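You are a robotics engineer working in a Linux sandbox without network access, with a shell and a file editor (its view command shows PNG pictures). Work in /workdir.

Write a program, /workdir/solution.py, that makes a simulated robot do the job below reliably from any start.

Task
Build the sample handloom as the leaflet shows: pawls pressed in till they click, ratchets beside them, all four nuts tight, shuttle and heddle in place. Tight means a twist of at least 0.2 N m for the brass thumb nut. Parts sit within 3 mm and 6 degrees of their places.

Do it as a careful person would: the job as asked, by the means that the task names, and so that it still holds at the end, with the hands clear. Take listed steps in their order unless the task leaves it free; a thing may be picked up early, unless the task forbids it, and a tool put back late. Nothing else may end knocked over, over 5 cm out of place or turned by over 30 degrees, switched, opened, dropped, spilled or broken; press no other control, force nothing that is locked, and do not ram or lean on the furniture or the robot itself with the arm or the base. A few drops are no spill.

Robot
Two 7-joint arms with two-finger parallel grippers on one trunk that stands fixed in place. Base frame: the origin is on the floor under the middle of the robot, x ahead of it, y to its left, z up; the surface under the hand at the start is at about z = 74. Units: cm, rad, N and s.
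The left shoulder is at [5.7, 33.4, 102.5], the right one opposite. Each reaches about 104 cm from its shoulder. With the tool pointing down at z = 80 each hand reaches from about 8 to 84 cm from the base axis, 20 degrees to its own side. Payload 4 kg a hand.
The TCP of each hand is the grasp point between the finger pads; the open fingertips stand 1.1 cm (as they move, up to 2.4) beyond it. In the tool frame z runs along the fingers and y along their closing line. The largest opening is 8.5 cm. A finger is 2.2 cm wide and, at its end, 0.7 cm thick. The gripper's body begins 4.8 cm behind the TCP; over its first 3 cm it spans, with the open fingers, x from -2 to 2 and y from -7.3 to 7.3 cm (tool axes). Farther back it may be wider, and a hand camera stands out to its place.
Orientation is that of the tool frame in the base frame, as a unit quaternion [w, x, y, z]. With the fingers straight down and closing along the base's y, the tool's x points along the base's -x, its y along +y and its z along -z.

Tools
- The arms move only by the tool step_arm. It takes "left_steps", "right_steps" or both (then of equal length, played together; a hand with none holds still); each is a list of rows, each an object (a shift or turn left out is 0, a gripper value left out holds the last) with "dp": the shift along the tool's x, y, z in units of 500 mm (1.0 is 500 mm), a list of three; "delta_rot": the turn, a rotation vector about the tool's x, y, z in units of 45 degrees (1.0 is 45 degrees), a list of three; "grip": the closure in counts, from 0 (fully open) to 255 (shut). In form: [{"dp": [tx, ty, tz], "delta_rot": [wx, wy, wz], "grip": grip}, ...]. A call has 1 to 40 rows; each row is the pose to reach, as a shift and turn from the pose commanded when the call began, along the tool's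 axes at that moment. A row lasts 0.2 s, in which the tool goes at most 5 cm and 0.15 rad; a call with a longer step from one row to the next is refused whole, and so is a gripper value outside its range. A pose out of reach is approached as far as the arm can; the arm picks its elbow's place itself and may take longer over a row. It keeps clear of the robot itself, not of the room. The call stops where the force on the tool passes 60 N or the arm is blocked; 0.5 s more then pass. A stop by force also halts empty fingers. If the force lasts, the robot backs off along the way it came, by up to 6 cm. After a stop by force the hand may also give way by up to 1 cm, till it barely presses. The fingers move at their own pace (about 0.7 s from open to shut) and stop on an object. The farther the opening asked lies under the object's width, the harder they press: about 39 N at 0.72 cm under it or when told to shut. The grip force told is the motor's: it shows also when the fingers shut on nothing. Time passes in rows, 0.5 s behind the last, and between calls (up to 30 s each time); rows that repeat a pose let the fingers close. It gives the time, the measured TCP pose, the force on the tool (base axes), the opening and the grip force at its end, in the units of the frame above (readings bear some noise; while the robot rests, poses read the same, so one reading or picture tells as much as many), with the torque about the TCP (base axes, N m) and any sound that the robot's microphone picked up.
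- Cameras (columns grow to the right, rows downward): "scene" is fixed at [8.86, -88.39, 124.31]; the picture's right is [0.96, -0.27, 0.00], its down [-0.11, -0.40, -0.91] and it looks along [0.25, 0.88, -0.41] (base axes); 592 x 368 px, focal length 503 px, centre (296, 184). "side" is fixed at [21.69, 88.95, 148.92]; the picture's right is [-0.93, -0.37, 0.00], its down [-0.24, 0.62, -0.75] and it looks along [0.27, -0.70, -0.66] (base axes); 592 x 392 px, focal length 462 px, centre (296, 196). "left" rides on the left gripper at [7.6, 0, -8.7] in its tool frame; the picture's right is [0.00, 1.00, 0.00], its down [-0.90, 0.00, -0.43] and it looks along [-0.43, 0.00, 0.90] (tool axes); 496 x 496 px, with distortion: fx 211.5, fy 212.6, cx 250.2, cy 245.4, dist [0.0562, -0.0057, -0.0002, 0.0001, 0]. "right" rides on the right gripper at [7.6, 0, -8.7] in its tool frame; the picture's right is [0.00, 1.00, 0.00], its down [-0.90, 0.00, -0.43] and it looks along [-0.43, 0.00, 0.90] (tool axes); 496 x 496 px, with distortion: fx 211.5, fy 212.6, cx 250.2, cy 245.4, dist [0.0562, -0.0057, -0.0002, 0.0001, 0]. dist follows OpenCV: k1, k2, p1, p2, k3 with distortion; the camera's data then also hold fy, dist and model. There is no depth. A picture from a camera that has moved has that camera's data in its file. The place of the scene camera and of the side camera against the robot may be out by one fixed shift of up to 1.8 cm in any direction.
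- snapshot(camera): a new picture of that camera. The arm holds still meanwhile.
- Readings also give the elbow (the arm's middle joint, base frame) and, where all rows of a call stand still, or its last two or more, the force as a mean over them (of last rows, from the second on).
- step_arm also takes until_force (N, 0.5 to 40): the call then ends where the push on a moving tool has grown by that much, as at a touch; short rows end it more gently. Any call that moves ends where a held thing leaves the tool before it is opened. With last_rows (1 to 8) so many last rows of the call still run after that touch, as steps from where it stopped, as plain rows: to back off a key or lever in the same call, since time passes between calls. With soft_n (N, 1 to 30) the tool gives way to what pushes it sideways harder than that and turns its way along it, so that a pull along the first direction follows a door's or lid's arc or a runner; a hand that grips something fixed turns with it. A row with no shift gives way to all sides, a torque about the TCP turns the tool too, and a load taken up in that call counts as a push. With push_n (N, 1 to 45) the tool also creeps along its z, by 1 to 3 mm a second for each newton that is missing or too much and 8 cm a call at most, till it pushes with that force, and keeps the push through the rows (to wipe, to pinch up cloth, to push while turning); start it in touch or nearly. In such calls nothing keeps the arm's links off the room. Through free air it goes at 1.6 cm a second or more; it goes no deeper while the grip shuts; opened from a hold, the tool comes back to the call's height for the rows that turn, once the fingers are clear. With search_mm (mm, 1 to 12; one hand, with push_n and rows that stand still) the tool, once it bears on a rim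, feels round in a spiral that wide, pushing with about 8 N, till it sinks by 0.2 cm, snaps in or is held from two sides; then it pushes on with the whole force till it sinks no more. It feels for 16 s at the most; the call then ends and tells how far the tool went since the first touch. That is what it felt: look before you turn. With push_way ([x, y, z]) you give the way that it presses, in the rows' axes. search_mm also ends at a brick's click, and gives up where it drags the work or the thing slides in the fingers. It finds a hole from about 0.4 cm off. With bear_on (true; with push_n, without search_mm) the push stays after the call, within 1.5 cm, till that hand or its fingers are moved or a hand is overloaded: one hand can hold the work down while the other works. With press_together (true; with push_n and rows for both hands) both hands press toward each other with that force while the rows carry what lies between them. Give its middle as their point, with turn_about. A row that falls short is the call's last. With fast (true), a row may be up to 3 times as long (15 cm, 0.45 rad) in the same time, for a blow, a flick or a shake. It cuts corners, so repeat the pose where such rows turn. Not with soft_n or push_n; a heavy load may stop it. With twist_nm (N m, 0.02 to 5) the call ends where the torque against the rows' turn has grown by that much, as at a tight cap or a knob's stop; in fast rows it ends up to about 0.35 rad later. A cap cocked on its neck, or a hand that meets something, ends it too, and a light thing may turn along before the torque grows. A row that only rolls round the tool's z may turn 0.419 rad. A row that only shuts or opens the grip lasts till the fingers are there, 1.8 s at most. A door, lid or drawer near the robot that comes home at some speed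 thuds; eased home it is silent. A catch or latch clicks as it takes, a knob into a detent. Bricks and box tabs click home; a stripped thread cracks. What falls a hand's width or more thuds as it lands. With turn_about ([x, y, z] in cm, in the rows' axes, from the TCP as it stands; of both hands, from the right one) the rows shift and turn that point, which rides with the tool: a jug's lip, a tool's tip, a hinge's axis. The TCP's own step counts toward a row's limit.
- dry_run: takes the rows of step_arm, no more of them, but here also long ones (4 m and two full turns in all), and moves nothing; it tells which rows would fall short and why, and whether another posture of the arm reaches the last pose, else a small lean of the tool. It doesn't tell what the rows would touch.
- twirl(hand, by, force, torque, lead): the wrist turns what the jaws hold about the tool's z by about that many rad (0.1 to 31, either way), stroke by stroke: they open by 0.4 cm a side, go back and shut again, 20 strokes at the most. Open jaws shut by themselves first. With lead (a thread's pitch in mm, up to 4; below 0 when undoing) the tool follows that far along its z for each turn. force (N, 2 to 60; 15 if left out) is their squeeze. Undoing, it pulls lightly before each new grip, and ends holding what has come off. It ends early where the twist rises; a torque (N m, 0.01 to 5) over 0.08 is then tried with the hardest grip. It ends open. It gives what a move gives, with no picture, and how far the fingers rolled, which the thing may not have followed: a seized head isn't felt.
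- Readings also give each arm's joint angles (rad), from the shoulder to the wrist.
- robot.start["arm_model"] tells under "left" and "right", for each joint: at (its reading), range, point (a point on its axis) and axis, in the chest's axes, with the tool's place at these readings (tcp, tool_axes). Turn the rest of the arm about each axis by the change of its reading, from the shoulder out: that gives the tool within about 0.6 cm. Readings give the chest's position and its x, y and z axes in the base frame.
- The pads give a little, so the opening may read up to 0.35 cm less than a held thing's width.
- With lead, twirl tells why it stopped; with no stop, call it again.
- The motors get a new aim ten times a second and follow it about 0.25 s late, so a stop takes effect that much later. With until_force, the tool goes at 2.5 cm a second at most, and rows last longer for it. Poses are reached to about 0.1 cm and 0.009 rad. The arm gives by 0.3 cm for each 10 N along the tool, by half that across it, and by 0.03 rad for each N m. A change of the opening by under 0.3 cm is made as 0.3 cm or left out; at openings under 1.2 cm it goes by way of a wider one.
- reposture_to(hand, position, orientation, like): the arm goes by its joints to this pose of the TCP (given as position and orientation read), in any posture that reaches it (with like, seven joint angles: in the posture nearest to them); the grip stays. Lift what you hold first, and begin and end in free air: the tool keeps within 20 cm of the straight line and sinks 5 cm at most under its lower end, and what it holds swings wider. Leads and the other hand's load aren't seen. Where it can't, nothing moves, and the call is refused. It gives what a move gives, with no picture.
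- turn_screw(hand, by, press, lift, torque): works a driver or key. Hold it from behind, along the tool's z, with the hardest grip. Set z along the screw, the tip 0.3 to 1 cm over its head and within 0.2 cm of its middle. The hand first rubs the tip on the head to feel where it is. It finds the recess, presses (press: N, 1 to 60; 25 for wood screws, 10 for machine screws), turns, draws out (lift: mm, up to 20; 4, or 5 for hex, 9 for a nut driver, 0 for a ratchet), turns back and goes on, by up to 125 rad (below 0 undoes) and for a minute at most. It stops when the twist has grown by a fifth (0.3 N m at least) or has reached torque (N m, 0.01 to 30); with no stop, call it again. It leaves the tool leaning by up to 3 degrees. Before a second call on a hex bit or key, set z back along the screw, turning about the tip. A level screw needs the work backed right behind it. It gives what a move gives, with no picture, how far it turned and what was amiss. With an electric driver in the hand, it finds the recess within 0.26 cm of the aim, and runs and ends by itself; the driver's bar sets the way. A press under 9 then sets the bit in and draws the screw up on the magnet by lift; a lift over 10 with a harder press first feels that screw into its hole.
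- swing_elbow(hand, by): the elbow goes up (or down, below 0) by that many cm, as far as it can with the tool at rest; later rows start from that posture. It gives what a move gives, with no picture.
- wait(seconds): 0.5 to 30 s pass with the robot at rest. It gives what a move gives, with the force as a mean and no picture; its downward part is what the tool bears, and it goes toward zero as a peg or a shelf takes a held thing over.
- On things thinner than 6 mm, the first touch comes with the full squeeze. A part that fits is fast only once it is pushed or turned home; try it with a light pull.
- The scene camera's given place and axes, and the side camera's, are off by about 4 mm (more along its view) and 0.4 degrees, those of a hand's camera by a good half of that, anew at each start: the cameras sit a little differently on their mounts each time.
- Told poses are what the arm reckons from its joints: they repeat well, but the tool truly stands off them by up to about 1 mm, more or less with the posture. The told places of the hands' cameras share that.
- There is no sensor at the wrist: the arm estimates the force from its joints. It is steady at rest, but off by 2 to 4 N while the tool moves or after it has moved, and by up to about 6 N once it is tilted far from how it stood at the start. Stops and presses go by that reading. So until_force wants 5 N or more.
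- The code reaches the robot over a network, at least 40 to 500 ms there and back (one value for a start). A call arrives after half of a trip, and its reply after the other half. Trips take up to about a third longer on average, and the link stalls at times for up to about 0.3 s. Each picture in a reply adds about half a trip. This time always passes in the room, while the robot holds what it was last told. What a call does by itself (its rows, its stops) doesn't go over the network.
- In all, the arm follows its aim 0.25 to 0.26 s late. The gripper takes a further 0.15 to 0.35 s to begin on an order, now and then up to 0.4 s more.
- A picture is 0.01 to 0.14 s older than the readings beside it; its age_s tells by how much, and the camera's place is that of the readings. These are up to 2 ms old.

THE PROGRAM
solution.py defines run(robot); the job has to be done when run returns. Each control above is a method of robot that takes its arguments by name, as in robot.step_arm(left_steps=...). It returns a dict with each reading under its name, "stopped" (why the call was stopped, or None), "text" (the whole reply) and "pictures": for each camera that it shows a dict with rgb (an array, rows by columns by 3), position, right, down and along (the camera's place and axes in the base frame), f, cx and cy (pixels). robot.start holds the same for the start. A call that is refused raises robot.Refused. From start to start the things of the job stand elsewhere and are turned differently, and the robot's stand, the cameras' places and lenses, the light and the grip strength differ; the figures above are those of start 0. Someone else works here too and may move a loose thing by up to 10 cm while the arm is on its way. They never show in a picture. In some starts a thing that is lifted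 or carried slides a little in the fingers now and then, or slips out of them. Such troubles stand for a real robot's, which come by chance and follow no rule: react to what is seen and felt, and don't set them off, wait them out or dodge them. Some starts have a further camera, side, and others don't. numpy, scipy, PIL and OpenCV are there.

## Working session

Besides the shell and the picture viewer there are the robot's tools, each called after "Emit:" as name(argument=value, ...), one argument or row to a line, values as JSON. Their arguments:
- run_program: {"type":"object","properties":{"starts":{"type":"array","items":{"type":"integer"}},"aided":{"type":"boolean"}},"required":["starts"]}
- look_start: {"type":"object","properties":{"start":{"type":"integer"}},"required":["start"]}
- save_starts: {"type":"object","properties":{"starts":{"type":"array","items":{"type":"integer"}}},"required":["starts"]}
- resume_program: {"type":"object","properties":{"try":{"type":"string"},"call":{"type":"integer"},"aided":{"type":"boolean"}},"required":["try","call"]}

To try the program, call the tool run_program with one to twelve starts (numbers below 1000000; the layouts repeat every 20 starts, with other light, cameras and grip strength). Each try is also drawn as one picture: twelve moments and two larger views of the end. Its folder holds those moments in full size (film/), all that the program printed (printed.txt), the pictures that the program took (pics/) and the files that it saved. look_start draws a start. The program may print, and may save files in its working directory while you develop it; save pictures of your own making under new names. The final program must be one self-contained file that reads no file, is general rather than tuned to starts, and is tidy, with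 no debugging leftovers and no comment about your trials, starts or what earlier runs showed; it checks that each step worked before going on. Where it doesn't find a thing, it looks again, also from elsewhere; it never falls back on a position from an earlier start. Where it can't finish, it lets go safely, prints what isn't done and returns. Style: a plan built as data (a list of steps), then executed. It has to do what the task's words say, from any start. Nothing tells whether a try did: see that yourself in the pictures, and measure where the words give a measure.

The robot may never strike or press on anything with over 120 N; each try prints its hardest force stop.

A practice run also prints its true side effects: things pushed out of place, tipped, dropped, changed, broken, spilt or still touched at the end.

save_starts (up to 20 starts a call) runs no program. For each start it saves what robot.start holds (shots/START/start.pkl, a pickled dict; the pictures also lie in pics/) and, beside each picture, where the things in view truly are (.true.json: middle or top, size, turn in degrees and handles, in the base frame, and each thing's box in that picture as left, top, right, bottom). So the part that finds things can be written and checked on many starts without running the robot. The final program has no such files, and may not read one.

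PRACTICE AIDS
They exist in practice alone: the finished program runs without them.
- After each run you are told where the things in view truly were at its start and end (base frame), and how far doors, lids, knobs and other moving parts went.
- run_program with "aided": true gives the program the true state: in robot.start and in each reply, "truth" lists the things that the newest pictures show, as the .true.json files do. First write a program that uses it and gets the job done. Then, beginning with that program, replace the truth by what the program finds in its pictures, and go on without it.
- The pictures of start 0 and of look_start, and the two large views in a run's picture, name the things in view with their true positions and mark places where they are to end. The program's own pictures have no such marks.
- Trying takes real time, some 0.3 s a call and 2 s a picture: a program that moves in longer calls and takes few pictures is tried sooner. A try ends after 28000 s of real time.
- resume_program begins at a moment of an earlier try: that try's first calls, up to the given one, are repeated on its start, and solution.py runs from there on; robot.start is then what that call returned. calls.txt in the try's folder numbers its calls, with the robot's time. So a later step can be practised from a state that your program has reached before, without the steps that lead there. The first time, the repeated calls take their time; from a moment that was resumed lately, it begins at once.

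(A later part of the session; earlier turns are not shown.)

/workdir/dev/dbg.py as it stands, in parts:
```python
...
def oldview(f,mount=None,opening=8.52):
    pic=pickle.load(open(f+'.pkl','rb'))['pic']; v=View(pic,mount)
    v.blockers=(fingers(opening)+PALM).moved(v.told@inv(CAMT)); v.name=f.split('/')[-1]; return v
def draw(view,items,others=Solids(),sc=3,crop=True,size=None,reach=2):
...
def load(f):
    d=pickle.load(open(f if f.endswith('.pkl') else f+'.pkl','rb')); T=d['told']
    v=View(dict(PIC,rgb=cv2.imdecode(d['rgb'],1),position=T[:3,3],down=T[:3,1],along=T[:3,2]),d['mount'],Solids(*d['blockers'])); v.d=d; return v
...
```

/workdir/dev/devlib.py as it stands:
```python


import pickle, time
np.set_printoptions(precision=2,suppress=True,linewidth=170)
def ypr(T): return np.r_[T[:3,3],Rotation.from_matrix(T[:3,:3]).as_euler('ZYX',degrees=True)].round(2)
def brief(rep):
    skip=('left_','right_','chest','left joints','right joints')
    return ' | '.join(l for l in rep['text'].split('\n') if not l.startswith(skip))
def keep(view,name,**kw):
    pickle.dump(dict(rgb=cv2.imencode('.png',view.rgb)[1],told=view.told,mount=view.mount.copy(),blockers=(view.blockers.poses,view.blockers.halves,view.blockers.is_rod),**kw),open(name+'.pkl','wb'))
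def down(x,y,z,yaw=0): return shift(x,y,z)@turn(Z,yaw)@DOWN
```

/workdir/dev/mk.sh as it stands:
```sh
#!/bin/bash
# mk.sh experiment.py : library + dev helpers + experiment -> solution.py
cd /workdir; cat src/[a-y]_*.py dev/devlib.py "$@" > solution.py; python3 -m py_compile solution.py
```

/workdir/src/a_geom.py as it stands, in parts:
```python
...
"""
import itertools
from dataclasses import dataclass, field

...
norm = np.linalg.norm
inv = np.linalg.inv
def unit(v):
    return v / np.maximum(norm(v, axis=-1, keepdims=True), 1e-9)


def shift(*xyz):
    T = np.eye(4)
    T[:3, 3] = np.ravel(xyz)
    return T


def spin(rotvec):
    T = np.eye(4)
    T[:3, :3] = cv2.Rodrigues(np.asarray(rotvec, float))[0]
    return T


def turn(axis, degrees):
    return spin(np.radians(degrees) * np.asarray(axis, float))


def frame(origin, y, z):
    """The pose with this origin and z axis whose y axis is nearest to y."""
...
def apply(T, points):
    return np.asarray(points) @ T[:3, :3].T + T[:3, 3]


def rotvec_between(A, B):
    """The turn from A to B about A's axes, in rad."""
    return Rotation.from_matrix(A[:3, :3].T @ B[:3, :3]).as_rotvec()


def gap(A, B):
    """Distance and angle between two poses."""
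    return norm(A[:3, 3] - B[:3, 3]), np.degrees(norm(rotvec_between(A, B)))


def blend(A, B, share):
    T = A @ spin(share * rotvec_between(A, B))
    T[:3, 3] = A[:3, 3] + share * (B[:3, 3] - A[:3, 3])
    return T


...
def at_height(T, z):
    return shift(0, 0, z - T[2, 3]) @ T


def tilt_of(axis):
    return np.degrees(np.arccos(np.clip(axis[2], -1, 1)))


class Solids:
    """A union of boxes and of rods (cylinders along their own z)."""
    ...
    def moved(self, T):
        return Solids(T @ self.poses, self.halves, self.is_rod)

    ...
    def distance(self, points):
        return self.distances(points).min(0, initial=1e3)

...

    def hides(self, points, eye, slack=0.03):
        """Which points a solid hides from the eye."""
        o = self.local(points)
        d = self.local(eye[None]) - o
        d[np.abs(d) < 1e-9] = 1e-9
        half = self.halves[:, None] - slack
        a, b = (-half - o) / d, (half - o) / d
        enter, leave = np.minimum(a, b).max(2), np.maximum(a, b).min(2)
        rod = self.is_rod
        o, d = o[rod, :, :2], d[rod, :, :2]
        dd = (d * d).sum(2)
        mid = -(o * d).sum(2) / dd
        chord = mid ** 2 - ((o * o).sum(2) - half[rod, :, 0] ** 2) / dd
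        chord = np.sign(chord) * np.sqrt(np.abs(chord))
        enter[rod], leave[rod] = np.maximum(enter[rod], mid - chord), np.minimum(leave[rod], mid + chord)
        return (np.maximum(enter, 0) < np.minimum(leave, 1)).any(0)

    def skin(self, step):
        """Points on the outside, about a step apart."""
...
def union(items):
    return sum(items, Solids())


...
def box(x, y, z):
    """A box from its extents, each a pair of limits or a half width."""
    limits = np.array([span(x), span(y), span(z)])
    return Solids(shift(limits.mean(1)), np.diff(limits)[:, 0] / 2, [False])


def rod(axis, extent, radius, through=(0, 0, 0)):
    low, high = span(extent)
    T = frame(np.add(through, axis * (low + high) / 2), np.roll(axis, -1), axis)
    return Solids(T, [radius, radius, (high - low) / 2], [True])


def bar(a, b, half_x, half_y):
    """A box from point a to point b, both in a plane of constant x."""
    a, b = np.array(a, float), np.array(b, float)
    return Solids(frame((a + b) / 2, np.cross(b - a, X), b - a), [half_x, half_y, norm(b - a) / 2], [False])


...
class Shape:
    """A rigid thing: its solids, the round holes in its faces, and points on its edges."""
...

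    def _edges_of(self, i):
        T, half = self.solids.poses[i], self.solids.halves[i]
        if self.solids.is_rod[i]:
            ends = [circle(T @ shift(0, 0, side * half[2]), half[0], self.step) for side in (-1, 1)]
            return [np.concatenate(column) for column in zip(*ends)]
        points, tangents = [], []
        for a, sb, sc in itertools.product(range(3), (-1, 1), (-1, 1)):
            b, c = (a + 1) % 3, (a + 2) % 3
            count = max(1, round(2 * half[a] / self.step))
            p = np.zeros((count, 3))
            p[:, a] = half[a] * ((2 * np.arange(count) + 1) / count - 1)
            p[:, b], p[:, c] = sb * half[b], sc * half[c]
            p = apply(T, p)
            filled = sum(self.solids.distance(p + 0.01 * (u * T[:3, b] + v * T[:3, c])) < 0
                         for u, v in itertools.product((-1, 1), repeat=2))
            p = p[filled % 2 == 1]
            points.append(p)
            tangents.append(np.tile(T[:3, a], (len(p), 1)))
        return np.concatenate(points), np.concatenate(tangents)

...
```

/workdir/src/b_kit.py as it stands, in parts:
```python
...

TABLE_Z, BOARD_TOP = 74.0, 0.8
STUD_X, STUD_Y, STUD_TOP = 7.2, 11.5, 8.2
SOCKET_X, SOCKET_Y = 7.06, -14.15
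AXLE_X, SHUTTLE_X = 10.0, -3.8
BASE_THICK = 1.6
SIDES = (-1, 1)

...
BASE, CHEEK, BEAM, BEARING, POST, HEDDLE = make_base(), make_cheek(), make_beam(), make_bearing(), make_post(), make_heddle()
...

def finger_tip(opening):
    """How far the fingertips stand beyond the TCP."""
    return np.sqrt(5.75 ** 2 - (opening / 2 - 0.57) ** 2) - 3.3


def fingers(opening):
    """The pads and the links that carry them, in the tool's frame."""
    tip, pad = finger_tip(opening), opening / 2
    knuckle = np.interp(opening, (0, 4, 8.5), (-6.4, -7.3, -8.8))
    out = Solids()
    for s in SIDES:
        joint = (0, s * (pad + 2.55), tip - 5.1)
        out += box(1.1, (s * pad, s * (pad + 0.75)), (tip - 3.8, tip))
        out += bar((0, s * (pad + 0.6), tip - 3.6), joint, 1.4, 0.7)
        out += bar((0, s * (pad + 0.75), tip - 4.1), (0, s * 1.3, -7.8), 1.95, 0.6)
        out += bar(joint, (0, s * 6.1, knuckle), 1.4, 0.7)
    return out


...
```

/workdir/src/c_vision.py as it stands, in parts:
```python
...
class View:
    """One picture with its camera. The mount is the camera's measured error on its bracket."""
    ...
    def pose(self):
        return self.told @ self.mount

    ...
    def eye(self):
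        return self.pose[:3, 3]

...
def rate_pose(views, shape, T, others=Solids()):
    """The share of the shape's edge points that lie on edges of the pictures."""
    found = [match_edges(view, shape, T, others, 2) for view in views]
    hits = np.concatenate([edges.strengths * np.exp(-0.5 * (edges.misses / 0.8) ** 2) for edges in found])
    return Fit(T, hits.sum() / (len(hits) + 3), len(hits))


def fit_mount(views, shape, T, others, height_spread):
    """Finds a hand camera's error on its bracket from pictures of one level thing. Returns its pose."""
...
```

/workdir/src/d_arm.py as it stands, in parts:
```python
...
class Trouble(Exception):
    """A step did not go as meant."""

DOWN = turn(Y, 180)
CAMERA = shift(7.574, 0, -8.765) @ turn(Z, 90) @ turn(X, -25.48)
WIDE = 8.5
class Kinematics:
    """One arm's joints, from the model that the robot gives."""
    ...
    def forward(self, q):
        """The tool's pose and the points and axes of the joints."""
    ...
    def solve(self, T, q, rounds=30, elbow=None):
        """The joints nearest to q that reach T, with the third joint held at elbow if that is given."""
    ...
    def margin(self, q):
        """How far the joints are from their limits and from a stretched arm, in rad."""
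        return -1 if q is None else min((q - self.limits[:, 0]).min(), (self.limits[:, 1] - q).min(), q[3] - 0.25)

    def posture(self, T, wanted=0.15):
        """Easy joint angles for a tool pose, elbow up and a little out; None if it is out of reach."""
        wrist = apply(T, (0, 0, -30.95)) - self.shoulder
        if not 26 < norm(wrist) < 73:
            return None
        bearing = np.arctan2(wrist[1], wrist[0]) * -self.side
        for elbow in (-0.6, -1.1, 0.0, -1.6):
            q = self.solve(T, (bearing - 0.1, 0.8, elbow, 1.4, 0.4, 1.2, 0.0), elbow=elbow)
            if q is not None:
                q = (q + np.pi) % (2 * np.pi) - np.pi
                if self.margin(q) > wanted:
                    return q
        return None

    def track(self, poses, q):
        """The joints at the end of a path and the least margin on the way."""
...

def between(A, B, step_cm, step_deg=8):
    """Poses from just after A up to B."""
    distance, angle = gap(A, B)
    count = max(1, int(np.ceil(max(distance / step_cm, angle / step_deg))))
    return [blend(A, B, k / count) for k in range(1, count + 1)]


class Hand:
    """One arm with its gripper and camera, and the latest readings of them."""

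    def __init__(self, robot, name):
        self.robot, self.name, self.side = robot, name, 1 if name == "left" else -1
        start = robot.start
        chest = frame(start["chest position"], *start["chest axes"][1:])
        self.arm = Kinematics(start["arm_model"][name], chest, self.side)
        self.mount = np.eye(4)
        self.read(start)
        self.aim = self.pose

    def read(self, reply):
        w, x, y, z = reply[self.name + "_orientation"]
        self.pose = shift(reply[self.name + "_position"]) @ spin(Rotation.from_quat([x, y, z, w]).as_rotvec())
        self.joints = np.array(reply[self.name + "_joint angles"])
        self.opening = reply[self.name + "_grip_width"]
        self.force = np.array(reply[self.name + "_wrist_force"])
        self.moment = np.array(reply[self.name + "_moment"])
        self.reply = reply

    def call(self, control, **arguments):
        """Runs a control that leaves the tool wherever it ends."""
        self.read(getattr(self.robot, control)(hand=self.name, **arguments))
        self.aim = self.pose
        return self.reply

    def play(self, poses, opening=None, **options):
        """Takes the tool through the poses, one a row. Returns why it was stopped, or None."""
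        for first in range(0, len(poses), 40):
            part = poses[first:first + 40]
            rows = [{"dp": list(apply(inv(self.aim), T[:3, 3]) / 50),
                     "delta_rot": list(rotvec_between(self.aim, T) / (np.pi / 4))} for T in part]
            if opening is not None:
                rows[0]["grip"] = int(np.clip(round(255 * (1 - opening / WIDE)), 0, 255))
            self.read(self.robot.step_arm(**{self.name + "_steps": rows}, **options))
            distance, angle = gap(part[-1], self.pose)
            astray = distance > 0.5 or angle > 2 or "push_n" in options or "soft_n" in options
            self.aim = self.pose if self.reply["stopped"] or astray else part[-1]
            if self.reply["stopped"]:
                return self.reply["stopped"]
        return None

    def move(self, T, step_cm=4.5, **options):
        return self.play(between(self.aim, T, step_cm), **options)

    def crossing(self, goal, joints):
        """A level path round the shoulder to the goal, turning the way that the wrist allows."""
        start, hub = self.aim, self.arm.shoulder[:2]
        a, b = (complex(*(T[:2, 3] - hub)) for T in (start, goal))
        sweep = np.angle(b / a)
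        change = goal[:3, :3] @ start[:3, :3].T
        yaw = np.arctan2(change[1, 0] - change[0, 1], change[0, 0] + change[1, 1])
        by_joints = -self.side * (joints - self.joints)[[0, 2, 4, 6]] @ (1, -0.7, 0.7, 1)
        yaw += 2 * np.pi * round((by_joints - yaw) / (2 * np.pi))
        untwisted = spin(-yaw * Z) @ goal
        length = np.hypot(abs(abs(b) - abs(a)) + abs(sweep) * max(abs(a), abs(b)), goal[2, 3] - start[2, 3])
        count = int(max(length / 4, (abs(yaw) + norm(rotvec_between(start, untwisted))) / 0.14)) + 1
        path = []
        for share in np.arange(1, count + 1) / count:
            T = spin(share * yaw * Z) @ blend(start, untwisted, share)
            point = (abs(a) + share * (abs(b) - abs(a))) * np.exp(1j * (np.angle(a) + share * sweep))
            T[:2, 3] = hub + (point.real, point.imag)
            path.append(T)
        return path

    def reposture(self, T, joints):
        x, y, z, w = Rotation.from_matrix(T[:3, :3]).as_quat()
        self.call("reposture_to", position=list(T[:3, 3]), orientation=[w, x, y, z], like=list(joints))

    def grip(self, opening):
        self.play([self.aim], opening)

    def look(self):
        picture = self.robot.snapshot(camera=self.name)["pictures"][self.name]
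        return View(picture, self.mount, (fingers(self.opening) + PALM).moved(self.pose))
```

View /workdir/v/o1.png

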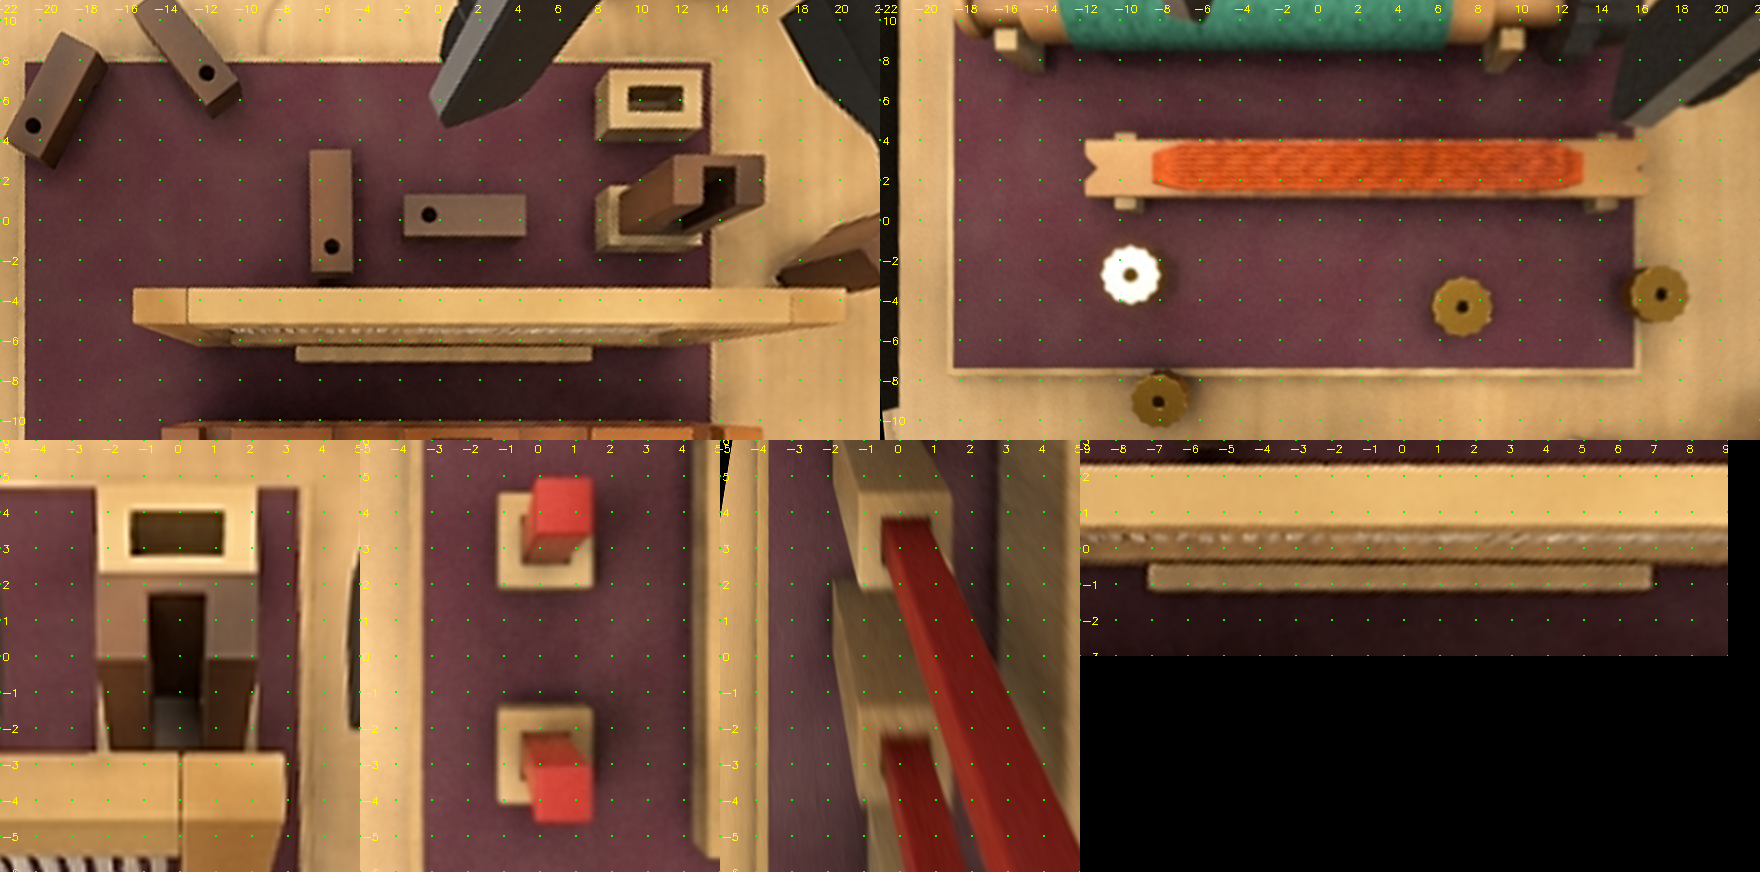

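```bash
cd /workdir && python3 - <<'E'
s=open('src/b_kit.py').read()
s=s.replace("TABLE_Z, BOARD_TOP = 74.0, 0.8\n","TABLE_Z = 74.0\n").replace("BASE_THICK = 1.6\n","BASE_THICK, BOARD_THICK = 1.6, 0.8\nBASE_Z = TABLE_Z + BOARD_THICK + BASE_THICK\n")
s=s.replace('''

def finger_tip(opening):''','''
# The tray that the kit comes on and what stands round it, from the middle of the base's top as it is laid out.
TABLE = box(90, 120, (-12, TABLE_Z - BASE_Z))
BOARD = box((-20.85, 14.05), (-45.75, 42.25), (TABLE_Z - BASE_Z, -BASE_THICK))
HOLDERS = union(box(half_x, half_y, (-BASE_THICK, top)).moved(shift(x, y, 0)) for x, y, half_x, half_y, top in (
    (10, 33.7, 2.25, 1.2, 0), (10, 39.2, 2.25, 1.2, 0), (-17, -6.8, 1.3, 1.3, 0), (-17, -12.8, 1.3, 1.3, 0),
    (0, 27.2, 7, 0.35, 0), (0, 29.2, 7, 0.35, 0), (-11.3, -35.8, 0.5, 1.75, -0.3), (11.3, -35.8, 0.5, 1.75, -0.3),
    (-16.3, -21.2, 0.5, 1.6, 0.9), (6.7, -21.2, 0.5, 1.6, 0.9), (-16.3, -28.9, 0.5, 1.6, 0.9), (6.7, -28.9, 0.5, 1.6, 0.9)))
LEAFLET = box((0, 16), (-24.5, 18.5), (-2, 31)).moved(shift(15.3, 0, -2.2) @ turn(Y, 29.4))


def finger_tip(opening):''')
s=s[:s.index("def fingers(opening):")]+'''def pads(opening):
    tip = finger_tip(opening)
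    return union(box(1.1, (s * opening / 2, s * (opening / 2 + 0.75)), (tip - 3.8, tip)) for s in SIDES)


def links(opening):
    """The links that carry the pads, in the tool's frame."""
    tip, pad = finger_tip(opening), opening / 2
    knuckle = np.interp(opening, (0, 4, 8.5), (-6.4, -7.3, -8.8))
    out = Solids()
    for s in SIDES:
        joint = (0, s * (pad + 2.55), tip - 5.1)
        out += bar((0, s * (pad + 0.6), tip - 3.6), joint, 1.4, 0.7)
        out += bar((0, s * (pad + 0.75), tip - 4.1), (0, s * 1.3, -7.8), 1.95, 0.6)
        out += bar(joint, (0, s * 6.1, knuckle), 1.4, 0.7)
    return out


PALM = box(3.0, 3.8, (-6.3, -9)) + box(1.4, 6.7, (-7.5, -9.5)) + rod(Z, (-8, -14), 3.8)
WRIST = (rod(Z, (-14, -34), 4.7) + box((3.5, 10.3), 1.8, (-7.8, -13)) + box((4, 7.5), 4.6, (-14, -18.5))
         + box((-6, -3.5), 2.2, (-8, -13)))
BODY_SKIN = (PALM + WRIST).skin(1.6)


def gripper(opening):
    return pads(opening) + links(opening) + PALM


@functools.lru_cache(None)
def hand_skin(opening):
    """Points on the hand, and the extra room that each wants: none at the pads, most at the wrist."""
    groups = (pads(opening).skin(0.45), 0), (links(opening).skin(0.9), 0.25), (BODY_SKIN, 0.9)
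    return np.concatenate([p for p, _ in groups]), np.concatenate([np.full(len(p), extra) for p, extra in groups])
'''
open('src/b_kit.py','w').write(s)
s=open('src/a_geom.py').read()
s=s.replace("import itertools\n","import functools\nimport itertools\n")
s=s.replace('''    def hides(self''','''    def room(self, points, extra=0.0, enough=2.5):
        """The least distance from the points to a solid, less their extra; larger ones count as enough."""
        low, high = points.min(0), points.max(0)
        reach = np.einsum("nij,nj->ni", np.abs(self.poses[:, :3, :3]), self.halves) + enough + np.max(extra)
        centres = self.poses[:, :3, 3]
        close = ((centres + reach > low) & (centres - reach < high)).all(1)
        if not close.any():
            return enough
        inside = ((points > (centres - reach)[close].min(0)) & (points < (centres + reach)[close].max(0))).all(1)
        return (self[close].distance(points[inside]) - (extra + np.zeros(len(points)))[inside]).min(initial=enough)

    def hides(self''')
open('src/a_geom.py','w').write(s)

s=open('src/d_arm.py').read()
a=s.index("class Hand:")
s=s[:a]+'''class Hand:
    """One arm with its gripper and camera, and the latest readings of them."""

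    def __init__(self, robot, name):
        self.robot, self.name, self.side = robot, name, 1 if name == "left" else -1
        start = robot.start
        chest = frame(start["chest position"], *start["chest axes"][1:])
        self.arm = Kinematics(start["arm_model"][name], chest, self.side)
        self.mount = np.eye(4)
        self.offsets = [np.zeros(3)]
        self.read(start)

    def read(self, reply):
        """Takes a reply's readings. The position is brought into line with the camera's told place."""
        w, x, y, z = reply[self.name + "_orientation"]
        self.told = shift(reply[self.name + "_position"]) @ spin(Rotation.from_quat([x, y, z, w]).as_rotvec())
        self.pose = shift(np.median(self.offsets[-12:], axis=0)) @ self.told
        self.joints = np.array(reply[self.name + "_joint angles"])
        self.opening = reply[self.name + "_grip_width"]
        self.force = np.array(reply[self.name + "_wrist_force"])
        self.reply = reply

    def look(self):
        self.read(self.robot.snapshot(camera=self.name))
        view = View(self.reply["pictures"][self.name], self.mount)
        self.pose = view.told @ inv(CAMERA)
        self.offsets.append(self.pose[:3, 3] - self.told[:3, 3])
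        view.blockers = gripper(self.opening).moved(self.pose)
        return view

    def call(self, control, **arguments):
        self.read(getattr(self.robot, control)(hand=self.name, **arguments))
        return self.reply

    def play(self, poses, opening=None, **options):
        """Takes the tool through the poses, one a row. Returns why it was stopped, or None."""
        for first in range(0, len(poses), 40):
            rows = [{"dp": list(apply(inv(self.pose), T[:3, 3]) / 50),
                     "delta_rot": list(rotvec_between(self.pose, T) / (np.pi / 4))} for T in poses[first:first + 40]]
            if opening is not None:
                rows[0]["grip"] = int(np.clip(round(255 * (1 - opening / WIDE)), 0, 255))
            self.read(self.robot.step_arm(**{self.name + "_steps": rows}, **options))
            if self.reply["stopped"] or gap(self.pose, poses[first:first + 40][-1])[0] > 0.8:
                return self.reply["stopped"] or "fell short"
        return None

    def move(self, T, step_cm=4.0, **options):
        return self.play(between(self.pose, T, step_cm), **options)

    def stay(self, rows=1, opening=None, **options):
        return self.play([self.pose] * rows, opening, **options)

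    def grip(self, opening):
        self.stay(1, opening)

    def press(self, force, rows=5, **options):
        """Pushes straight down with a force, whichever way the tool points."""
        self.stay(rows, push_n=force, push_way=list(-self.pose[2, :3]), **options)

    def reposture(self, T, joints):
        x, y, z, w = Rotation.from_matrix(T[:3, :3]).as_quat()
        self.call("reposture_to", position=list(T[:3, 3]), orientation=[w, x, y, z], like=list(joints))

    def crossing(self, start, goal, joints):
        """A path round the shoulder to the goal, turning the way that the wrist allows."""
        hub = self.arm.shoulder[:2]
        a, b = (complex(*(T[:2, 3] - hub)) for T in (start, goal))
        sweep = np.angle(b / a)
        change = goal[:3, :3] @ start[:3, :3].T
        yaw = np.arctan2(change[1, 0] - change[0, 1], change[0, 0] + change[1, 1])
        by_joints = -self.side * (joints - self.joints)[[0, 2, 4, 6]] @ (1, -0.7, 0.7, 1)
        yaw += 2 * np.pi * round((by_joints - yaw) / (2 * np.pi))
        lean, final = (spin(lean_of(T)) for T in (start, goal))
        level, aim = inv(lean) @ start, inv(final) @ goal
        rest = (spin(-yaw * Z) @ aim @ inv(level))[:2, 0]
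        yaw += np.arctan2(rest[1], rest[0])
        length = np.hypot(abs(abs(b) - abs(a)) + abs(sweep) * max(abs(a), abs(b)), goal[2, 3] - start[2, 3])
        count = int(max(length / 4, (abs(yaw) + norm(rotvec_between(lean, final))) / 0.13)) + 1
        path = []
        for share in np.arange(1, count + 1) / count:
            T = blend(lean, final, share) @ spin(share * yaw * Z) @ level
            point = (abs(a) + share * (abs(b) - abs(a))) * np.exp(1j * (np.angle(a) + share * sweep))
            T[:3, 3] = hub[0] + point.real, hub[1] + point.imag, start[2, 3] + share * (goal[2, 3] - start[2, 3])
            path.append(T)
        return path
'''
s=s.replace('''class Hand:''','''def lean_of(T):
    """The least turn that takes a tool from straight down to the way it points, as a rotation vector."""
    return unit(np.cross(-Z, T[:3, 2])) * np.radians(tilt_of(-T[:3, 2]))


class Hand:''').replace("def between(A, B, step_cm, step_deg=8):","def between(A, B, step_cm, step_deg=7.5):")
open('src/d_arm.py','w').write(s)
E
sed -i 's/fingers(opening)+PALM/gripper(opening)/' dev/dbg.py
cat >> dev/dbg.py <<'E'
class Fake:
    def __init__(s,k): s.start=pickle.load(open(f'/workdir/shots/{k}/start.pkl','rb'))
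E
cat > /tmp/o.py <<'E'
exec(open('/workdir/dev/dbg.py').read())
L=Hand(Fake(15),'left');a=L.arm;print(a.limits.T,a.shoulder)
for q3 in (0,0.1,0.2,0.3,0.4,0.5,0.6,0.7,0.8):
    T,p,ax=a.forward(np.array([0,0.5,0,q3,0,1,0]));print(q3,norm(apply(T,(0,0,-30.95))-a.shoulder).round(2),end='; ')
print(len(hand_skin(3.0)[0]))
t=time.time()
for r in (20,22,24,26,68,69,70,71,72):
    q=a.posture(shift(6+r*0.9,33-r*0.436,88)@turn(Z,60)@DOWN);print(r,q)
print(time.time()-t)
E
python3 /tmp/o.py
```

```text
[[-3.054 -2.199 -3.054  0.035 -3.054 -2.042 -3.054]
 [ 3.054  2.199  3.054  2.531  3.054  2.042  3.054]] [  5.85  33.52 102.48]
0 73.59; 0.1 73.5; 0.2 73.24; 0.3 72.8; 0.4 72.18; 0.5 71.38; 0.6 70.41; 0.7 69.27; 0.8 67.95; 1569
20 None
22 None
24 [-0.09   0.169 -0.6    2.363  0.159  0.645  1.464]
26 [-0.074  0.216 -0.6    2.309  0.198  0.663  1.422]
68 [ 0.3    1.122 -0.6    0.619  0.535  1.493  1.459]
69 [ 0.324  1.161 -0.6    0.521  0.545  1.54   1.485]
70 [ 0.352  1.204 -0.6    0.408  0.555  1.594  1.517]
71 None
72 None
0.011800527572631836
```

```bash
cd /workdir && sed -i 's/q\[3\] - 0.25)/q[3] - 0.12)/; s/if not 26 < norm(wrist) < 73:/if not 26 < norm(wrist) < 73.2:/' src/d_arm.py && cat > src/f_bench.py <<'E'


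# ---------------------------------------------------------------- the bench and moving over it

@dataclass(eq=False)
class Part:
    kind: object
    pose: np.ndarray

    def solids(self):
        return self.kind.shape.solids.moved(self.pose)


class Bench:
    """What is known to stand on the table, and the two hands that work over it."""

    def __init__(self, robot):
        self.hands = [Hand(robot, "left"), Hand(robot, "right")]
        self.tray = self.base = None
        self.loose, self.built = [], []
        self.working = list(self.hands)

    def fixtures(self):
        if self.tray is None:
            return box((15, 150), 120, (TABLE_Z - 10, TABLE_Z + 12))
        return (TABLE + BOARD + HOLDERS + LEAFLET).moved(self.tray)

    def loom(self):
        """The base with all that is built on it, as one shape."""
        return Shape.joined([(BASE, np.eye(4))] + [(part.kind.shape, part.pose) for part in self.built])

    def solids(self, *left_out, with_loom=True):
        out = self.fixtures() + union(part.solids() for part in self.loose if part not in left_out)
        if with_loom and self.base is not None:
            out += (BASE.solids + union(part.solids() for part in self.built if part not in left_out)).moved(self.base)
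        return out

    def call_on(self, hand):
        """Sends the other hand to its resting place."""
        for other in self.hands:
            if other is not hand and other in self.working:
                self.rest(other)
        self.working = [hand]

    def rest(self, hand):
        self.travel(hand, shift(28, 58 * hand.side, 103) @ turn(Z, 70 * hand.side) @ DOWN)

    def route(self, hand, goal, opening, solids, load):
        """The lowest clear way up, across and down to the goal that the joints can follow."""
        joints = hand.arm.posture(goal, 0.05)
        if joints is None:
            raise Trouble(f"the {hand.name} hand cannot reach that far")
        points, extra = hand_skin(round(max(opening, hand.opening), 1))
        points, extra = np.r_[points, load], np.r_[extra, np.zeros(len(load))]

        def room(T):
            return solids.room(apply(T, points), extra)

        wanted = min(1.5, max(0.3, room(goal) - 0.1), max(0.3, room(hand.pose) - 0.1))
        clear = None
        for z, draw_in in itertools.product(np.arange(min(goal[2, 3], hand.pose[2, 3]), 114, 2.5), (0, 4, 9)):
            start, end = (self.over(hand, T, z, draw_in) for T in (hand.pose, goal))
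            across = hand.crossing(start, end, joints)
            if any(room(T) < wanted for T in across[::-1]):
                continue
            path = between(hand.pose, start, 4) * (gap(hand.pose, start)[0] > 0.1) + across
            path += between(end, goal, 4) * (gap(end, goal)[0] > 0.1)
            if draw_in and any(room(T) < wanted for T in path):
                continue
            if hand.arm.track(path, hand.joints)[1] > 0.03:
                return path, joints
            clear = z if clear is None else clear
            if z > clear + 6:
                break
        return None, joints

    @staticmethod
    def over(hand, T, z, draw_in):
        """A pose raised to at least z, and drawn in towards the middle of the arm's reach."""
        out = apply(T, (0, 0, -31))[:2] - hand.arm.shoulder[:2]
        return shift(*(unit(out) * draw_in * np.sign(45 - norm(out))), 0) @ at_height(T, max(z, T[2, 3]))

    def travel(self, hand, goal, opening=None, carrying=None):
        """Takes the tool to the goal. What it carries is a part with its pose in the tool's frame."""
        load = np.zeros((0, 3)) if carrying is None else apply(carrying.pose, carrying.kind.shape.skin)
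        for _ in range(3):
            path, joints = self.route(hand, goal, opening or hand.opening, self.solids(), load)
            if path is None:
                self.unwind(hand, goal, joints)
                continue
            stopped = hand.play(path, opening)
            if carrying is not None and hand.opening < carrying.width - 0.5:
                raise Slipped(f"a {carrying.kind.name} slipped out of the {hand.name} hand")
            if not stopped and gap(hand.pose, goal)[1] < 2:
                return
            if "force" in (stopped or ""):
                raise Trouble(f"the {hand.name} arm met something on its way")
            self.unwind(hand, goal, joints)
        raise Trouble(f"the {hand.name} arm finds no way")

    def unwind(self, hand, goal, joints):
        """Goes by the joints, high over the bench, where no straight way suits the wrist."""
        start, end = (self.over(hand, T, 102, 10) for T in (hand.pose, goal))
        hand.move(self.over(hand, hand.pose, 92, 1))
        hand.move(start)
        like = hand.arm.solve(end, joints)
        try:
            hand.reposture(end, joints if like is None else like)
        except hand.robot.Refused as refusal:
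            raise Trouble(f"the {hand.name} arm cannot change its posture") from refusal

    def lookout(self, hand, target, distance, apart_from=(), near=None, solids=None, slant=15):
        """A tool pose whose camera has a clear sight of the target, from another side than the given eyes."""
        solids = self.solids() if solids is None else solids
        near = hand.pose if near is None else near
        now = hand.arm.posture(near, 0)
        points, extra = hand_skin(round(hand.opening, 1))
        sight = CAMERA[:3, :3] @ unit(np.array([0, -0.12, 1]))
        options = []
        for yaw, pitch, roll, farther in itertools.product(range(0, 360, 30), (-35, -18, 0, 18), (-24, 0, 24), (0, 5, 11)):
            T = turn(Z, yaw) @ turn(Y, -pitch) @ turn(X, roll) @ DOWN
            ray = T[:3, :3] @ sight
            T[:3, 3] = target - (distance + farther) * ray - T[:3, :3] @ CAMERA[:3, 3]
            spread = min([np.degrees(norm(ray - unit(target - eye))) for eye in apart_from] + [32])
            cost = gap(near, T)[1] / 60 + abs(tilt_of(-ray) - slant) / 15 + farther / 6 + (32 - spread) / 6
            options.append((cost, T))
        best = None
        for cost, T in sorted(options, key=lambda option: option[0]):
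            if best is not None and cost > best[0]:
                break
            joints = hand.arm.posture(T, 0.25)
            if joints is None or solids.room(apply(T, points), extra) < 1.5:
                continue
            around = target + np.array([(1, 1, 0.7), (1, -1, 0.7), (-1, 1, 0.7), (-1, -1, 0.7)])
            cost += 4 * solids.hides(around, apply(T, CAMERA[:3, 3])).mean()
            cost += 0 if now is None else abs(joints - now).max() / 3
            if best is None or cost < best[0]:
                best = cost, T
        if best is None:
            raise Trouble(f"the {hand.name} hand cannot get a sight of that place")
        return best[1]

    def look_at(self, hand, target, distance, **options):
        self.call_on(hand)
        self.travel(hand, self.lookout(hand, np.asarray(target, float), distance, **options))
        return hand.look()
E
python3 - <<'E'
s=open('/workdir/src/a_geom.py').read()
s=s.replace('''    def _edges_of(self, i):''','''    @staticmethod
    def joined(members):
        """One shape from several, each given with its pose."""
        whole = copy.copy(members[0][0])
        whole.solids = union(shape.solids.moved(T) for shape, T in members)
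        whole.points = np.concatenate([apply(T, shape.points) for shape, T in members])
        whole.tangents = np.concatenate([shape.tangents @ T[:3, :3].T for shape, T in members])
        return whole

    def _edges_of(self, i):''').replace("import functools","import copy\nimport functools")
open('/workdir/src/a_geom.py','w').write(s)
s=open('/workdir/src/d_arm.py').read()
s=s.replace('''DOWN = turn''','''class Slipped(Trouble):
    """A part has left the fingers before its time."""


DOWN = turn''')
open('/workdir/src/d_arm.py','w').write(s)
E
cat > dev/e9.py <<'E'
class K:
    def __init__(s,sh): s.shape=sh
def run(robot):
    B=Bench(robot);L,R=B.hands;t0=time.time()
    tr={t['name']:t for t in robot.start['truth']};C=np.add(tr['orange stick shuttle']['centre'],(0,35.8,0.2))
    n=[0]
    def snap(v,tag,H): keep(v,f'{tag}{n[0]:02d}',C=C,tool=H.pose,told_tool=H.told);n[0]+=1;return v
    B.call_on(R)
    for x,y in ((44,-10),(56,-10),(56,12),(44,12)):
        B.travel(R,down(x,y,103,-20));snap(R.look(),'over',R)
    B.tray=B.base=shift(C)
    B.loose=[Part(K(HEDDLE),B.tray@shift(0,28.2,2.8)@turn(Z,90))]
    for H,spots in ((R,[(-15,-12),(-10,-28),(-12,-43),(2,-43),(14,-43),(8,-26)]),(L,[(-17,19),(-17,36),(-4,42),(-3,20),(12,22),(16,40),(4,34)])):
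        vs=[]
        for k in range(4):
            vs.append(B.look_at(H,C+(0,0,0),30,apart_from=[v.eye for v in vs],near=down(*C[:2],95,H.side*(0,60,120,170)[k]),slant=22))
        T=fit_mount(vs,BASE,B.base,Solids(),0.05);print(H.name,ypr(T),ypr(H.mount),rate_pose(vs,BASE,T).support,np.median(H.offsets,0),np.std(H.offsets[1:],0))
        for v in vs: snap(v,'cal'+H.name[0],H)
        for x,y in spots: snap(B.look_at(H,C+(x,y,-1),28,slant=8),'sur'+H.name[0],H)
    B.rest(L);print('real',time.time()-t0,'robot',L.reply['time_s'])
E
dev/mk.sh dev/e9.py
```

```text
(no output)
```

Emit:
run_program(
  starts=[0,3,15],
  aided=true,
)

```text
start 0: the program crashed; ended at 0 s after 0 calls; force stops 0; side effects: none; picture: runs/012_start0/film.png
truly, at the start (base frame, cm): loom cheek middle [44.5, 25.0, 77.3], turned -90.0 degrees; heddle block middle [29.3, 27.7, 77.5], turned -28.0 degrees; loom cheek middle [48.0, 30.3, 77.3], turned 88.0 degrees; heddle block middle [64.8, 47.9, 75.0], turned 69.0 degrees; warp beam middle [41.2, -13.9, 77.2], turned -90.0 degrees; cloth beam middle [41.2, -21.6, 77.2], turned -90.0 degrees; bearing block middle [28.3, 39.8, 75.5], turned 81.0 degrees; bearing block middle [28.5, 46.1, 75.5], turned -89.0 degrees; bearing block middle [45.5, 41.0, 75.5], turned -90.0 degrees; bearing block middle [25.9, 34.3, 75.5], turned 76.0 degrees; rigid heddle middle [44.5, 35.5, 79.2], turned 0.0 degrees; orange stick shuttle middle [44.5, -28.5, 76.2], turned 0.0 degrees; ratchet pawl middle [27.5, 0.5, 78.0], turned -90.0 degrees; ratchet pawl middle [27.5, -5.5, 78.0], turned -90.0 degrees; brass thumb nut middle [32.3, -34.1, 75.6], turned 168.0 degrees; brass thumb nut middle [40.9, -37.4, 75.6], turned -172.0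 degrees
truly, at the end (base frame, cm): loom cheek middle [44.5, 25.0, 77.3], turned -90.0 degrees; heddle block middle [29.3, 27.7, 77.5], turned -28.0 degrees; loom cheek middle [48.0, 30.3, 77.3], turned 88.0 degrees; heddle block middle [64.8, 47.9, 75.0], turned 69.0 degrees; warp beam middle [41.2, -13.9, 77.2], turned -90.0 degrees; cloth beam middle [41.2, -21.6, 77.2], turned -90.0 degrees; bearing block middle [28.3, 39.8, 75.5], turned 81.0 degrees; bearing block middle [28.5, 46.1, 75.5], turned -89.0 degrees; bearing block middle [45.5, 41.0, 75.5], turned -90.0 degrees; bearing block middle [25.9, 34.3, 75.5], turned 76.0 degrees; rigid heddle middle [44.5, 35.5, 79.2], turned 0.0 degrees; orange stick shuttle middle [44.5, -28.5, 76.2], turned 0.0 degrees; ratchet pawl middle [27.5, 0.5, 78.0], turned -90.0 degrees; ratchet pawl middle [27.5, -5.5, 78.0], turned -90.0 degrees; brass thumb nut middle [32.3, -34.1, 75.6], turned 168.0 degrees; brass thumb nut middle [40.9, -37.4, 75.6], turned -172.0 degrees
Traceback (most recent call last):
  File "solution.py", line 868, in run
    B.call_on(R)
    ~~~~~~~~~^^^
  File "solution.py", line 745, in call_on
    self.rest(other)
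    ~~~~~~~~~^^^^^^^
  File "solution.py", line 749, in rest
    self.travel(hand, shift(28, 58 * hand.side, 103) @ turn(Z, 70 * hand.side) @ DOWN)
    ~~~~~~~~~~~^^^^^^^^^^^^^^^^^^^^^^^^^^^^^^^^^^^^^^^^^^^^^^^^^^^^^^^^^^^^^^^^^^^^^^^
  File "solution.py", line 790, in travel
    path, joints = self.route(hand, goal, opening or hand.opening, self.solids(), load)
                   ~~~~~~~~~~^^^^^^^^^^^^^^^^^^^^^^^^^^^^^^^^^^^^^^^^^^^^^^^^^^^^^^^^^^
  File "solution.py", line 769, in route
    path = between(hand.pose, start, 4) * (gap(hand.pose, start)[0] > 0.1) + across
           ~~~~~~~~~~~~~~~~~~~~~~~~~~~~~^~~~~~~~~~~~~~~~~~~~~~~~~~~~~~~~~~
TypeError: can't multiply sequence by non-int of type 'numpy.bool'

start 3: the program crashed; ended at 0 s after 0 calls; force stops 0; side effects: none; picture: runs/012_start3/film.png
truly, at the start (base frame, cm): loom cheek middle [49.5, 20.0, 77.3], turned -90.0 degrees; heddle block middle [57.7, 38.8, 77.6], turned -126.0 degrees; loom cheek middle [49.5, 25.2, 77.3], turned -90.0 degrees; heddle block middle [65.6, 43.4, 76.7], turned -19.0 degrees; warp beam middle [46.1, -18.9, 77.2], turned -90.0 degrees; cloth beam middle [46.1, -26.6, 77.2], turned -90.0 degrees; bearing block middle [32.5, 40.9, 75.5], turned -83.0 degrees; bearing block middle [40.7, 41.8, 75.5], turned 123.0 degrees; bearing block middle [36.1, 34.5, 75.5], turned -114.0 degrees; bearing block middle [49.2, 41.1, 75.5], turned 9.0 degrees; rigid heddle middle [49.5, 30.5, 79.2], turned 0.0 degrees; orange stick shuttle middle [49.5, -33.5, 76.2], turned 0.0 degrees; ratchet pawl middle [32.5, -4.5, 78.0], turned -90.0 degrees; ratchet pawl middle [32.5, -10.5, 78.0], turned -90.0 degrees; brass thumb nut middle [37.0, -44.6, 74.9],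 turned -71.0 degrees; brass thumb nut middle [49.2, -44.9, 75.3], turned 4.0 degrees
truly, at the end (base frame, cm): loom cheek middle [49.5, 20.0, 77.3], turned -90.0 degrees; heddle block middle [57.7, 38.8, 77.6], turned -126.0 degrees; loom cheek middle [49.5, 25.2, 77.3], turned -90.0 degrees; heddle block middle [65.6, 43.4, 76.7], turned -19.0 degrees; warp beam middle [46.1, -18.9, 77.2], turned -90.0 degrees; cloth beam middle [46.1, -26.6, 77.2], turned -90.0 degrees; bearing block middle [32.5, 40.9, 75.5], turned -83.0 degrees; bearing block middle [40.7, 41.8, 75.5], turned 123.0 degrees; bearing block middle [36.1, 34.5, 75.5], turned -114.0 degrees; bearing block middle [49.2, 41.1, 75.5], turned 9.0 degrees; rigid heddle middle [49.5, 30.5, 79.2], turned 0.0 degrees; orange stick shuttle middle [49.5, -33.5, 76.2], turned 0.0 degrees; ratchet pawl middle [32.5, -4.5, 78.0], turned -90.0 degrees; ratchet pawl middle [32.5, -10.5, 78.0], turned -90.0 degrees; brass thumb nut middle [37.0, -44.6, 74.9], turned -71.0 degrees; brass thumb nut middle [49.2, -44.9, 75.3], turned 4.0 degrees
Traceback (most recent call last):
  File "solution.py", line 868, in run
    B.call_on(R)
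    ~~~~~~~~~^^^
  File "solution.py", line 745, in call_on
    self.rest(other)
    ~~~~~~~~~^^^^^^^
  File "solution.py", line 749, in rest
    self.travel(hand, shift(28, 58 * hand.side, 103) @ turn(Z, 70 * hand.side) @ DOWN)
    ~~~~~~~~~~~^^^^^^^^^^^^^^^^^^^^^^^^^^^^^^^^^^^^^^^^^^^^^^^^^^^^^^^^^^^^^^^^^^^^^^^
  File "solution.py", line 790, in travel
    path, joints = self.route(hand, goal, opening or hand.opening, self.solids(), load)
                   ~~~~~~~~~~^^^^^^^^^^^^^^^^^^^^^^^^^^^^^^^^^^^^^^^^^^^^^^^^^^^^^^^^^^
  File "solution.py", line 769, in route
    path = between(hand.pose, start, 4) * (gap(hand.pose, start)[0] > 0.1) + across
           ~~~~~~~~~~~~~~~~~~~~~~~~~~~~~^~~~~~~~~~~~~~~~~~~~~~~~~~~~~~~~~~
TypeError: can't multiply sequence by non-int of type 'numpy.bool'

start 15: the program crashed; ended at 0 s after 0 calls; force stops 0; side effects: none; picture: runs/012_start15/film.png
truly, at the start (base frame, cm): loom cheek middle [64.5, 30.0, 77.3], turned -90.0 degrees; heddle block middle [59.3, 44.6, 77.5], turned -40.0 degrees; loom cheek middle [64.5, 35.2, 77.3], turned -90.0 degrees; heddle block middle [79.8, 51.5, 76.7], turned 165.0 degrees; warp beam middle [61.2, -8.9, 77.2], turned -90.0 degrees; cloth beam middle [61.2, -16.6, 77.2], turned -90.0 degrees; bearing block middle [49.8, 41.8, 75.5], turned -169.0 degrees; bearing block middle [56.8, 54.1, 75.5], turned -139.0 degrees; bearing block middle [65.5, 46.0, 75.5], turned -90.0 degrees; bearing block middle [45.9, 31.6, 75.5], turned 45.0 degrees; rigid heddle middle [64.5, 40.5, 79.2], turned 0.0 degrees; orange stick shuttle middle [64.5, -23.5, 76.2], turned 0.0 degrees; ratchet pawl middle [47.5, 5.5, 78.0], turned -90.0 degrees; ratchet pawl middle [47.5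, -0.5, 78.0], turned -90.0 degrees; brass thumb nut middle [54.3, -30.8, 75.6], turned -176.0 degrees; brass thumb nut middle [58.9, -35.1, 74.8], turned 155.0 degrees
truly, at the end (base frame, cm): loom cheek middle [64.5, 30.0, 77.3], turned -90.0 degrees; heddle block middle [59.3, 44.6, 77.5], turned -40.0 degrees; loom cheek middle [64.5, 35.2, 77.3], turned -90.0 degrees; heddle block middle [79.8, 51.5, 76.7], turned 165.0 degrees; warp beam middle [61.2, -8.9, 77.2], turned -90.0 degrees; cloth beam middle [61.2, -16.6, 77.2], turned -90.0 degrees; bearing block middle [49.8, 41.8, 75.5], turned -169.0 degrees; bearing block middle [56.8, 54.1, 75.5], turned -139.0 degrees; bearing block middle [65.5, 46.0, 75.5], turned -90.0 degrees; bearing block middle [45.9, 31.6, 75.5], turned 45.0 degrees; rigid heddle middle [64.5, 40.5, 79.2], turned 0.0 degrees; orange stick shuttle middle [64.5, -23.5, 76.2], turned 0.0 degrees; ratchet pawl middle [47.5, 5.5, 78.0], turned -90.0 degrees; ratchet pawl middle [47.5, -0.5, 78.0], turned -90.0 degrees; brass thumb nut middle [54.3, -30.8, 75.6], turned -176.0 degrees; brass thumb nut middle [58.9, -35.1, 74.8], turned 155.0 degrees
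Traceback (most recent call last):
  File "solution.py", line 868, in run
    B.call_on(R)
    ~~~~~~~~~^^^
  File "solution.py", line 745, in call_on
    self.rest(other)
    ~~~~~~~~~^^^^^^^
  File "solution.py", line 749, in rest
    self.travel(hand, shift(28, 58 * hand.side, 103) @ turn(Z, 70 * hand.side) @ DOWN)
    ~~~~~~~~~~~^^^^^^^^^^^^^^^^^^^^^^^^^^^^^^^^^^^^^^^^^^^^^^^^^^^^^^^^^^^^^^^^^^^^^^^
  File "solution.py", line 790, in travel
    path, joints = self.route(hand, goal, opening or hand.opening, self.solids(), load)
                   ~~~~~~~~~~^^^^^^^^^^^^^^^^^^^^^^^^^^^^^^^^^^^^^^^^^^^^^^^^^^^^^^^^^^
  File "solution.py", line 769, in route
    path = between(hand.pose, start, 4) * (gap(hand.pose, start)[0] > 0.1) + across
           ~~~~~~~~~~~~~~~~~~~~~~~~~~~~~^~~~~~~~~~~~~~~~~~~~~~~~~~~~~~~~~~
TypeError: can't multiply sequence by non-int of type 'numpy.bool'
```

```bash
cd /workdir && python3 - <<'E'
s=open('src/f_bench.py').read()
s=s.replace('''            path = between(hand.pose, start, 4) * (gap(hand.pose, start)[0] > 0.1) + across
            path += between(end, goal, 4) * (gap(end, goal)[0] > 0.1)
''','''            path = between(hand.pose, start, 4) + across + between(end, goal, 4)
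''')
open('src/f_bench.py','w').write(s)
E
cat > dev/fake.py <<'E'
import json,glob
class Sim:
    "kinematic stand-in"
    class Refused(Exception): pass
    def __init__(s,k):
        s.start=d=pickle.load(open(f'/workdir/shots/{k}/start.pkl','rb'));s.t=0;s.h={};s.n=dict(rep=0,pic=0,short=0)
        tr={}
        for f in glob.glob(f'/workdir/shots/{k}/pics/*.true.json'):
            for t in json.load(open(f))['things']: tr[(t['name'],tuple(t['centre']))]=t
        d['truth']=list(tr.values())
        for n in ('left','right'):
            H=Hand(s,n);s.h[n]=dict(arm=H.arm,q=H.joints,T=H.arm.forward(H.joints)[0],w=8.5)
        s.start={**d,**s.reply()}
    def reply(s,stopped=None,**k):
        r=dict(stopped=stopped,text='',time_s=round(s.t,1),**k)
        for n,h in s.h.items():
            x,y,z,w=Rotation.from_matrix(h['T'][:3,:3]).as_quat()
            r.update({n+'_position':list(h['T'][:3,3]),n+'_orientation':[w,x,y,z],n+'_joint angles':list(h['q']),n+'_grip_width':h['w'],n+'_wrist_force':[0,0,0]})
        return r
    def moved(s,n,k): return None
    def gripped(s,n,w): s.h[n]['w']=w
    def step_arm(s,left_steps=None,right_steps=None,**k):
        n='left' if left_steps else 'right';h=s.h[n];T0=P=h['T'];rows=left_steps or right_steps;assert len(rows)<=40;s.t+=0.8
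        for r in rows:
            T=T0@shift(np.array(r['dp'])*50)@spin(np.array(r['delta_rot'])*np.pi/4);d,a=gap(P,T);assert d<=5 and a<=8.6,(d,a);P=T
            if 'grip' in r: s.gripped(n,8.5*(1-r['grip']/255))
            q=h['arm'].solve(T,h['q']);s.t+=0.2
            if q is None or (q<h['arm'].limits[:,0]).any() or (q>h['arm'].limits[:,1]).any(): s.n['short']+=1;continue
            h['q'],h['T']=q,T
            st=s.moved(n,k)
            if st: return s.reply(st)
        return s.reply()
    def reposture_to(s,hand,position,orientation,like):
        h=s.h[hand];w,x,y,z=orientation;T=shift(position)@spin(Rotation.from_quat([x,y,z,w]).as_rotvec());q=h['arm'].solve(T,like);s.t+=10;s.n['rep']+=1
        if q is None: raise s.Refused()
        h['q'],h['T']=q,T;s.moved(hand,{});return s.reply()
    def snapshot(s,camera):
        T=s.h[camera]['T']@CAMERA;s.t+=0.5;s.n['pic']+=1
        return s.reply(pictures={camera:dict(f=211.5,fy=212.6,cx=250.2,cy=245.4,dist=(0.0562,-0.0057),rgb=np.zeros((496,496,3),np.uint8),position=T[:3,3],down=T[:3,1],along=T[:3,2])})
E
cat > /tmp/o.py <<'E'
exec(open('/workdir/dev/dbg.py').read());exec(open('/workdir/dev/fake.py').read());exec(open('/workdir/dev/devlib.py').read());exec(open('/workdir/dev/e9.py').read())
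def keep(*a,**k): pass
def fit_mount(vs,*a): print([np.round(v.eye).tolist() for v in vs]);return a[1]
for k in (0,15,16,19):
    S=Sim(k);run(S);print(S.n)
E
python3 /tmp/o.py 2>&1 | grep -v "^left\|^right"
```

```text
Traceback (most recent call last):
  File "/tmp/o.py", line 5, in <module>
    S=Sim(k);run(S);print(S.n)
             ~~~^^^
  File "<string>", line 10, in run
  File "/workdir/src/f_bench.py", line 86, in travel
    path, joints = self.route(hand, goal, opening or hand.opening, self.solids(), load)
                   ~~~~~~~~~~^^^^^^^^^^^^^^^^^^^^^^^^^^^^^^^^^^^^^^^^^^^^^^^^^^^^^^^^^^
  File "/workdir/src/f_bench.py", line 52, in route
    raise Trouble(f"the {hand.name} hand cannot reach that far")
Trouble: the right hand cannot reach that far
```

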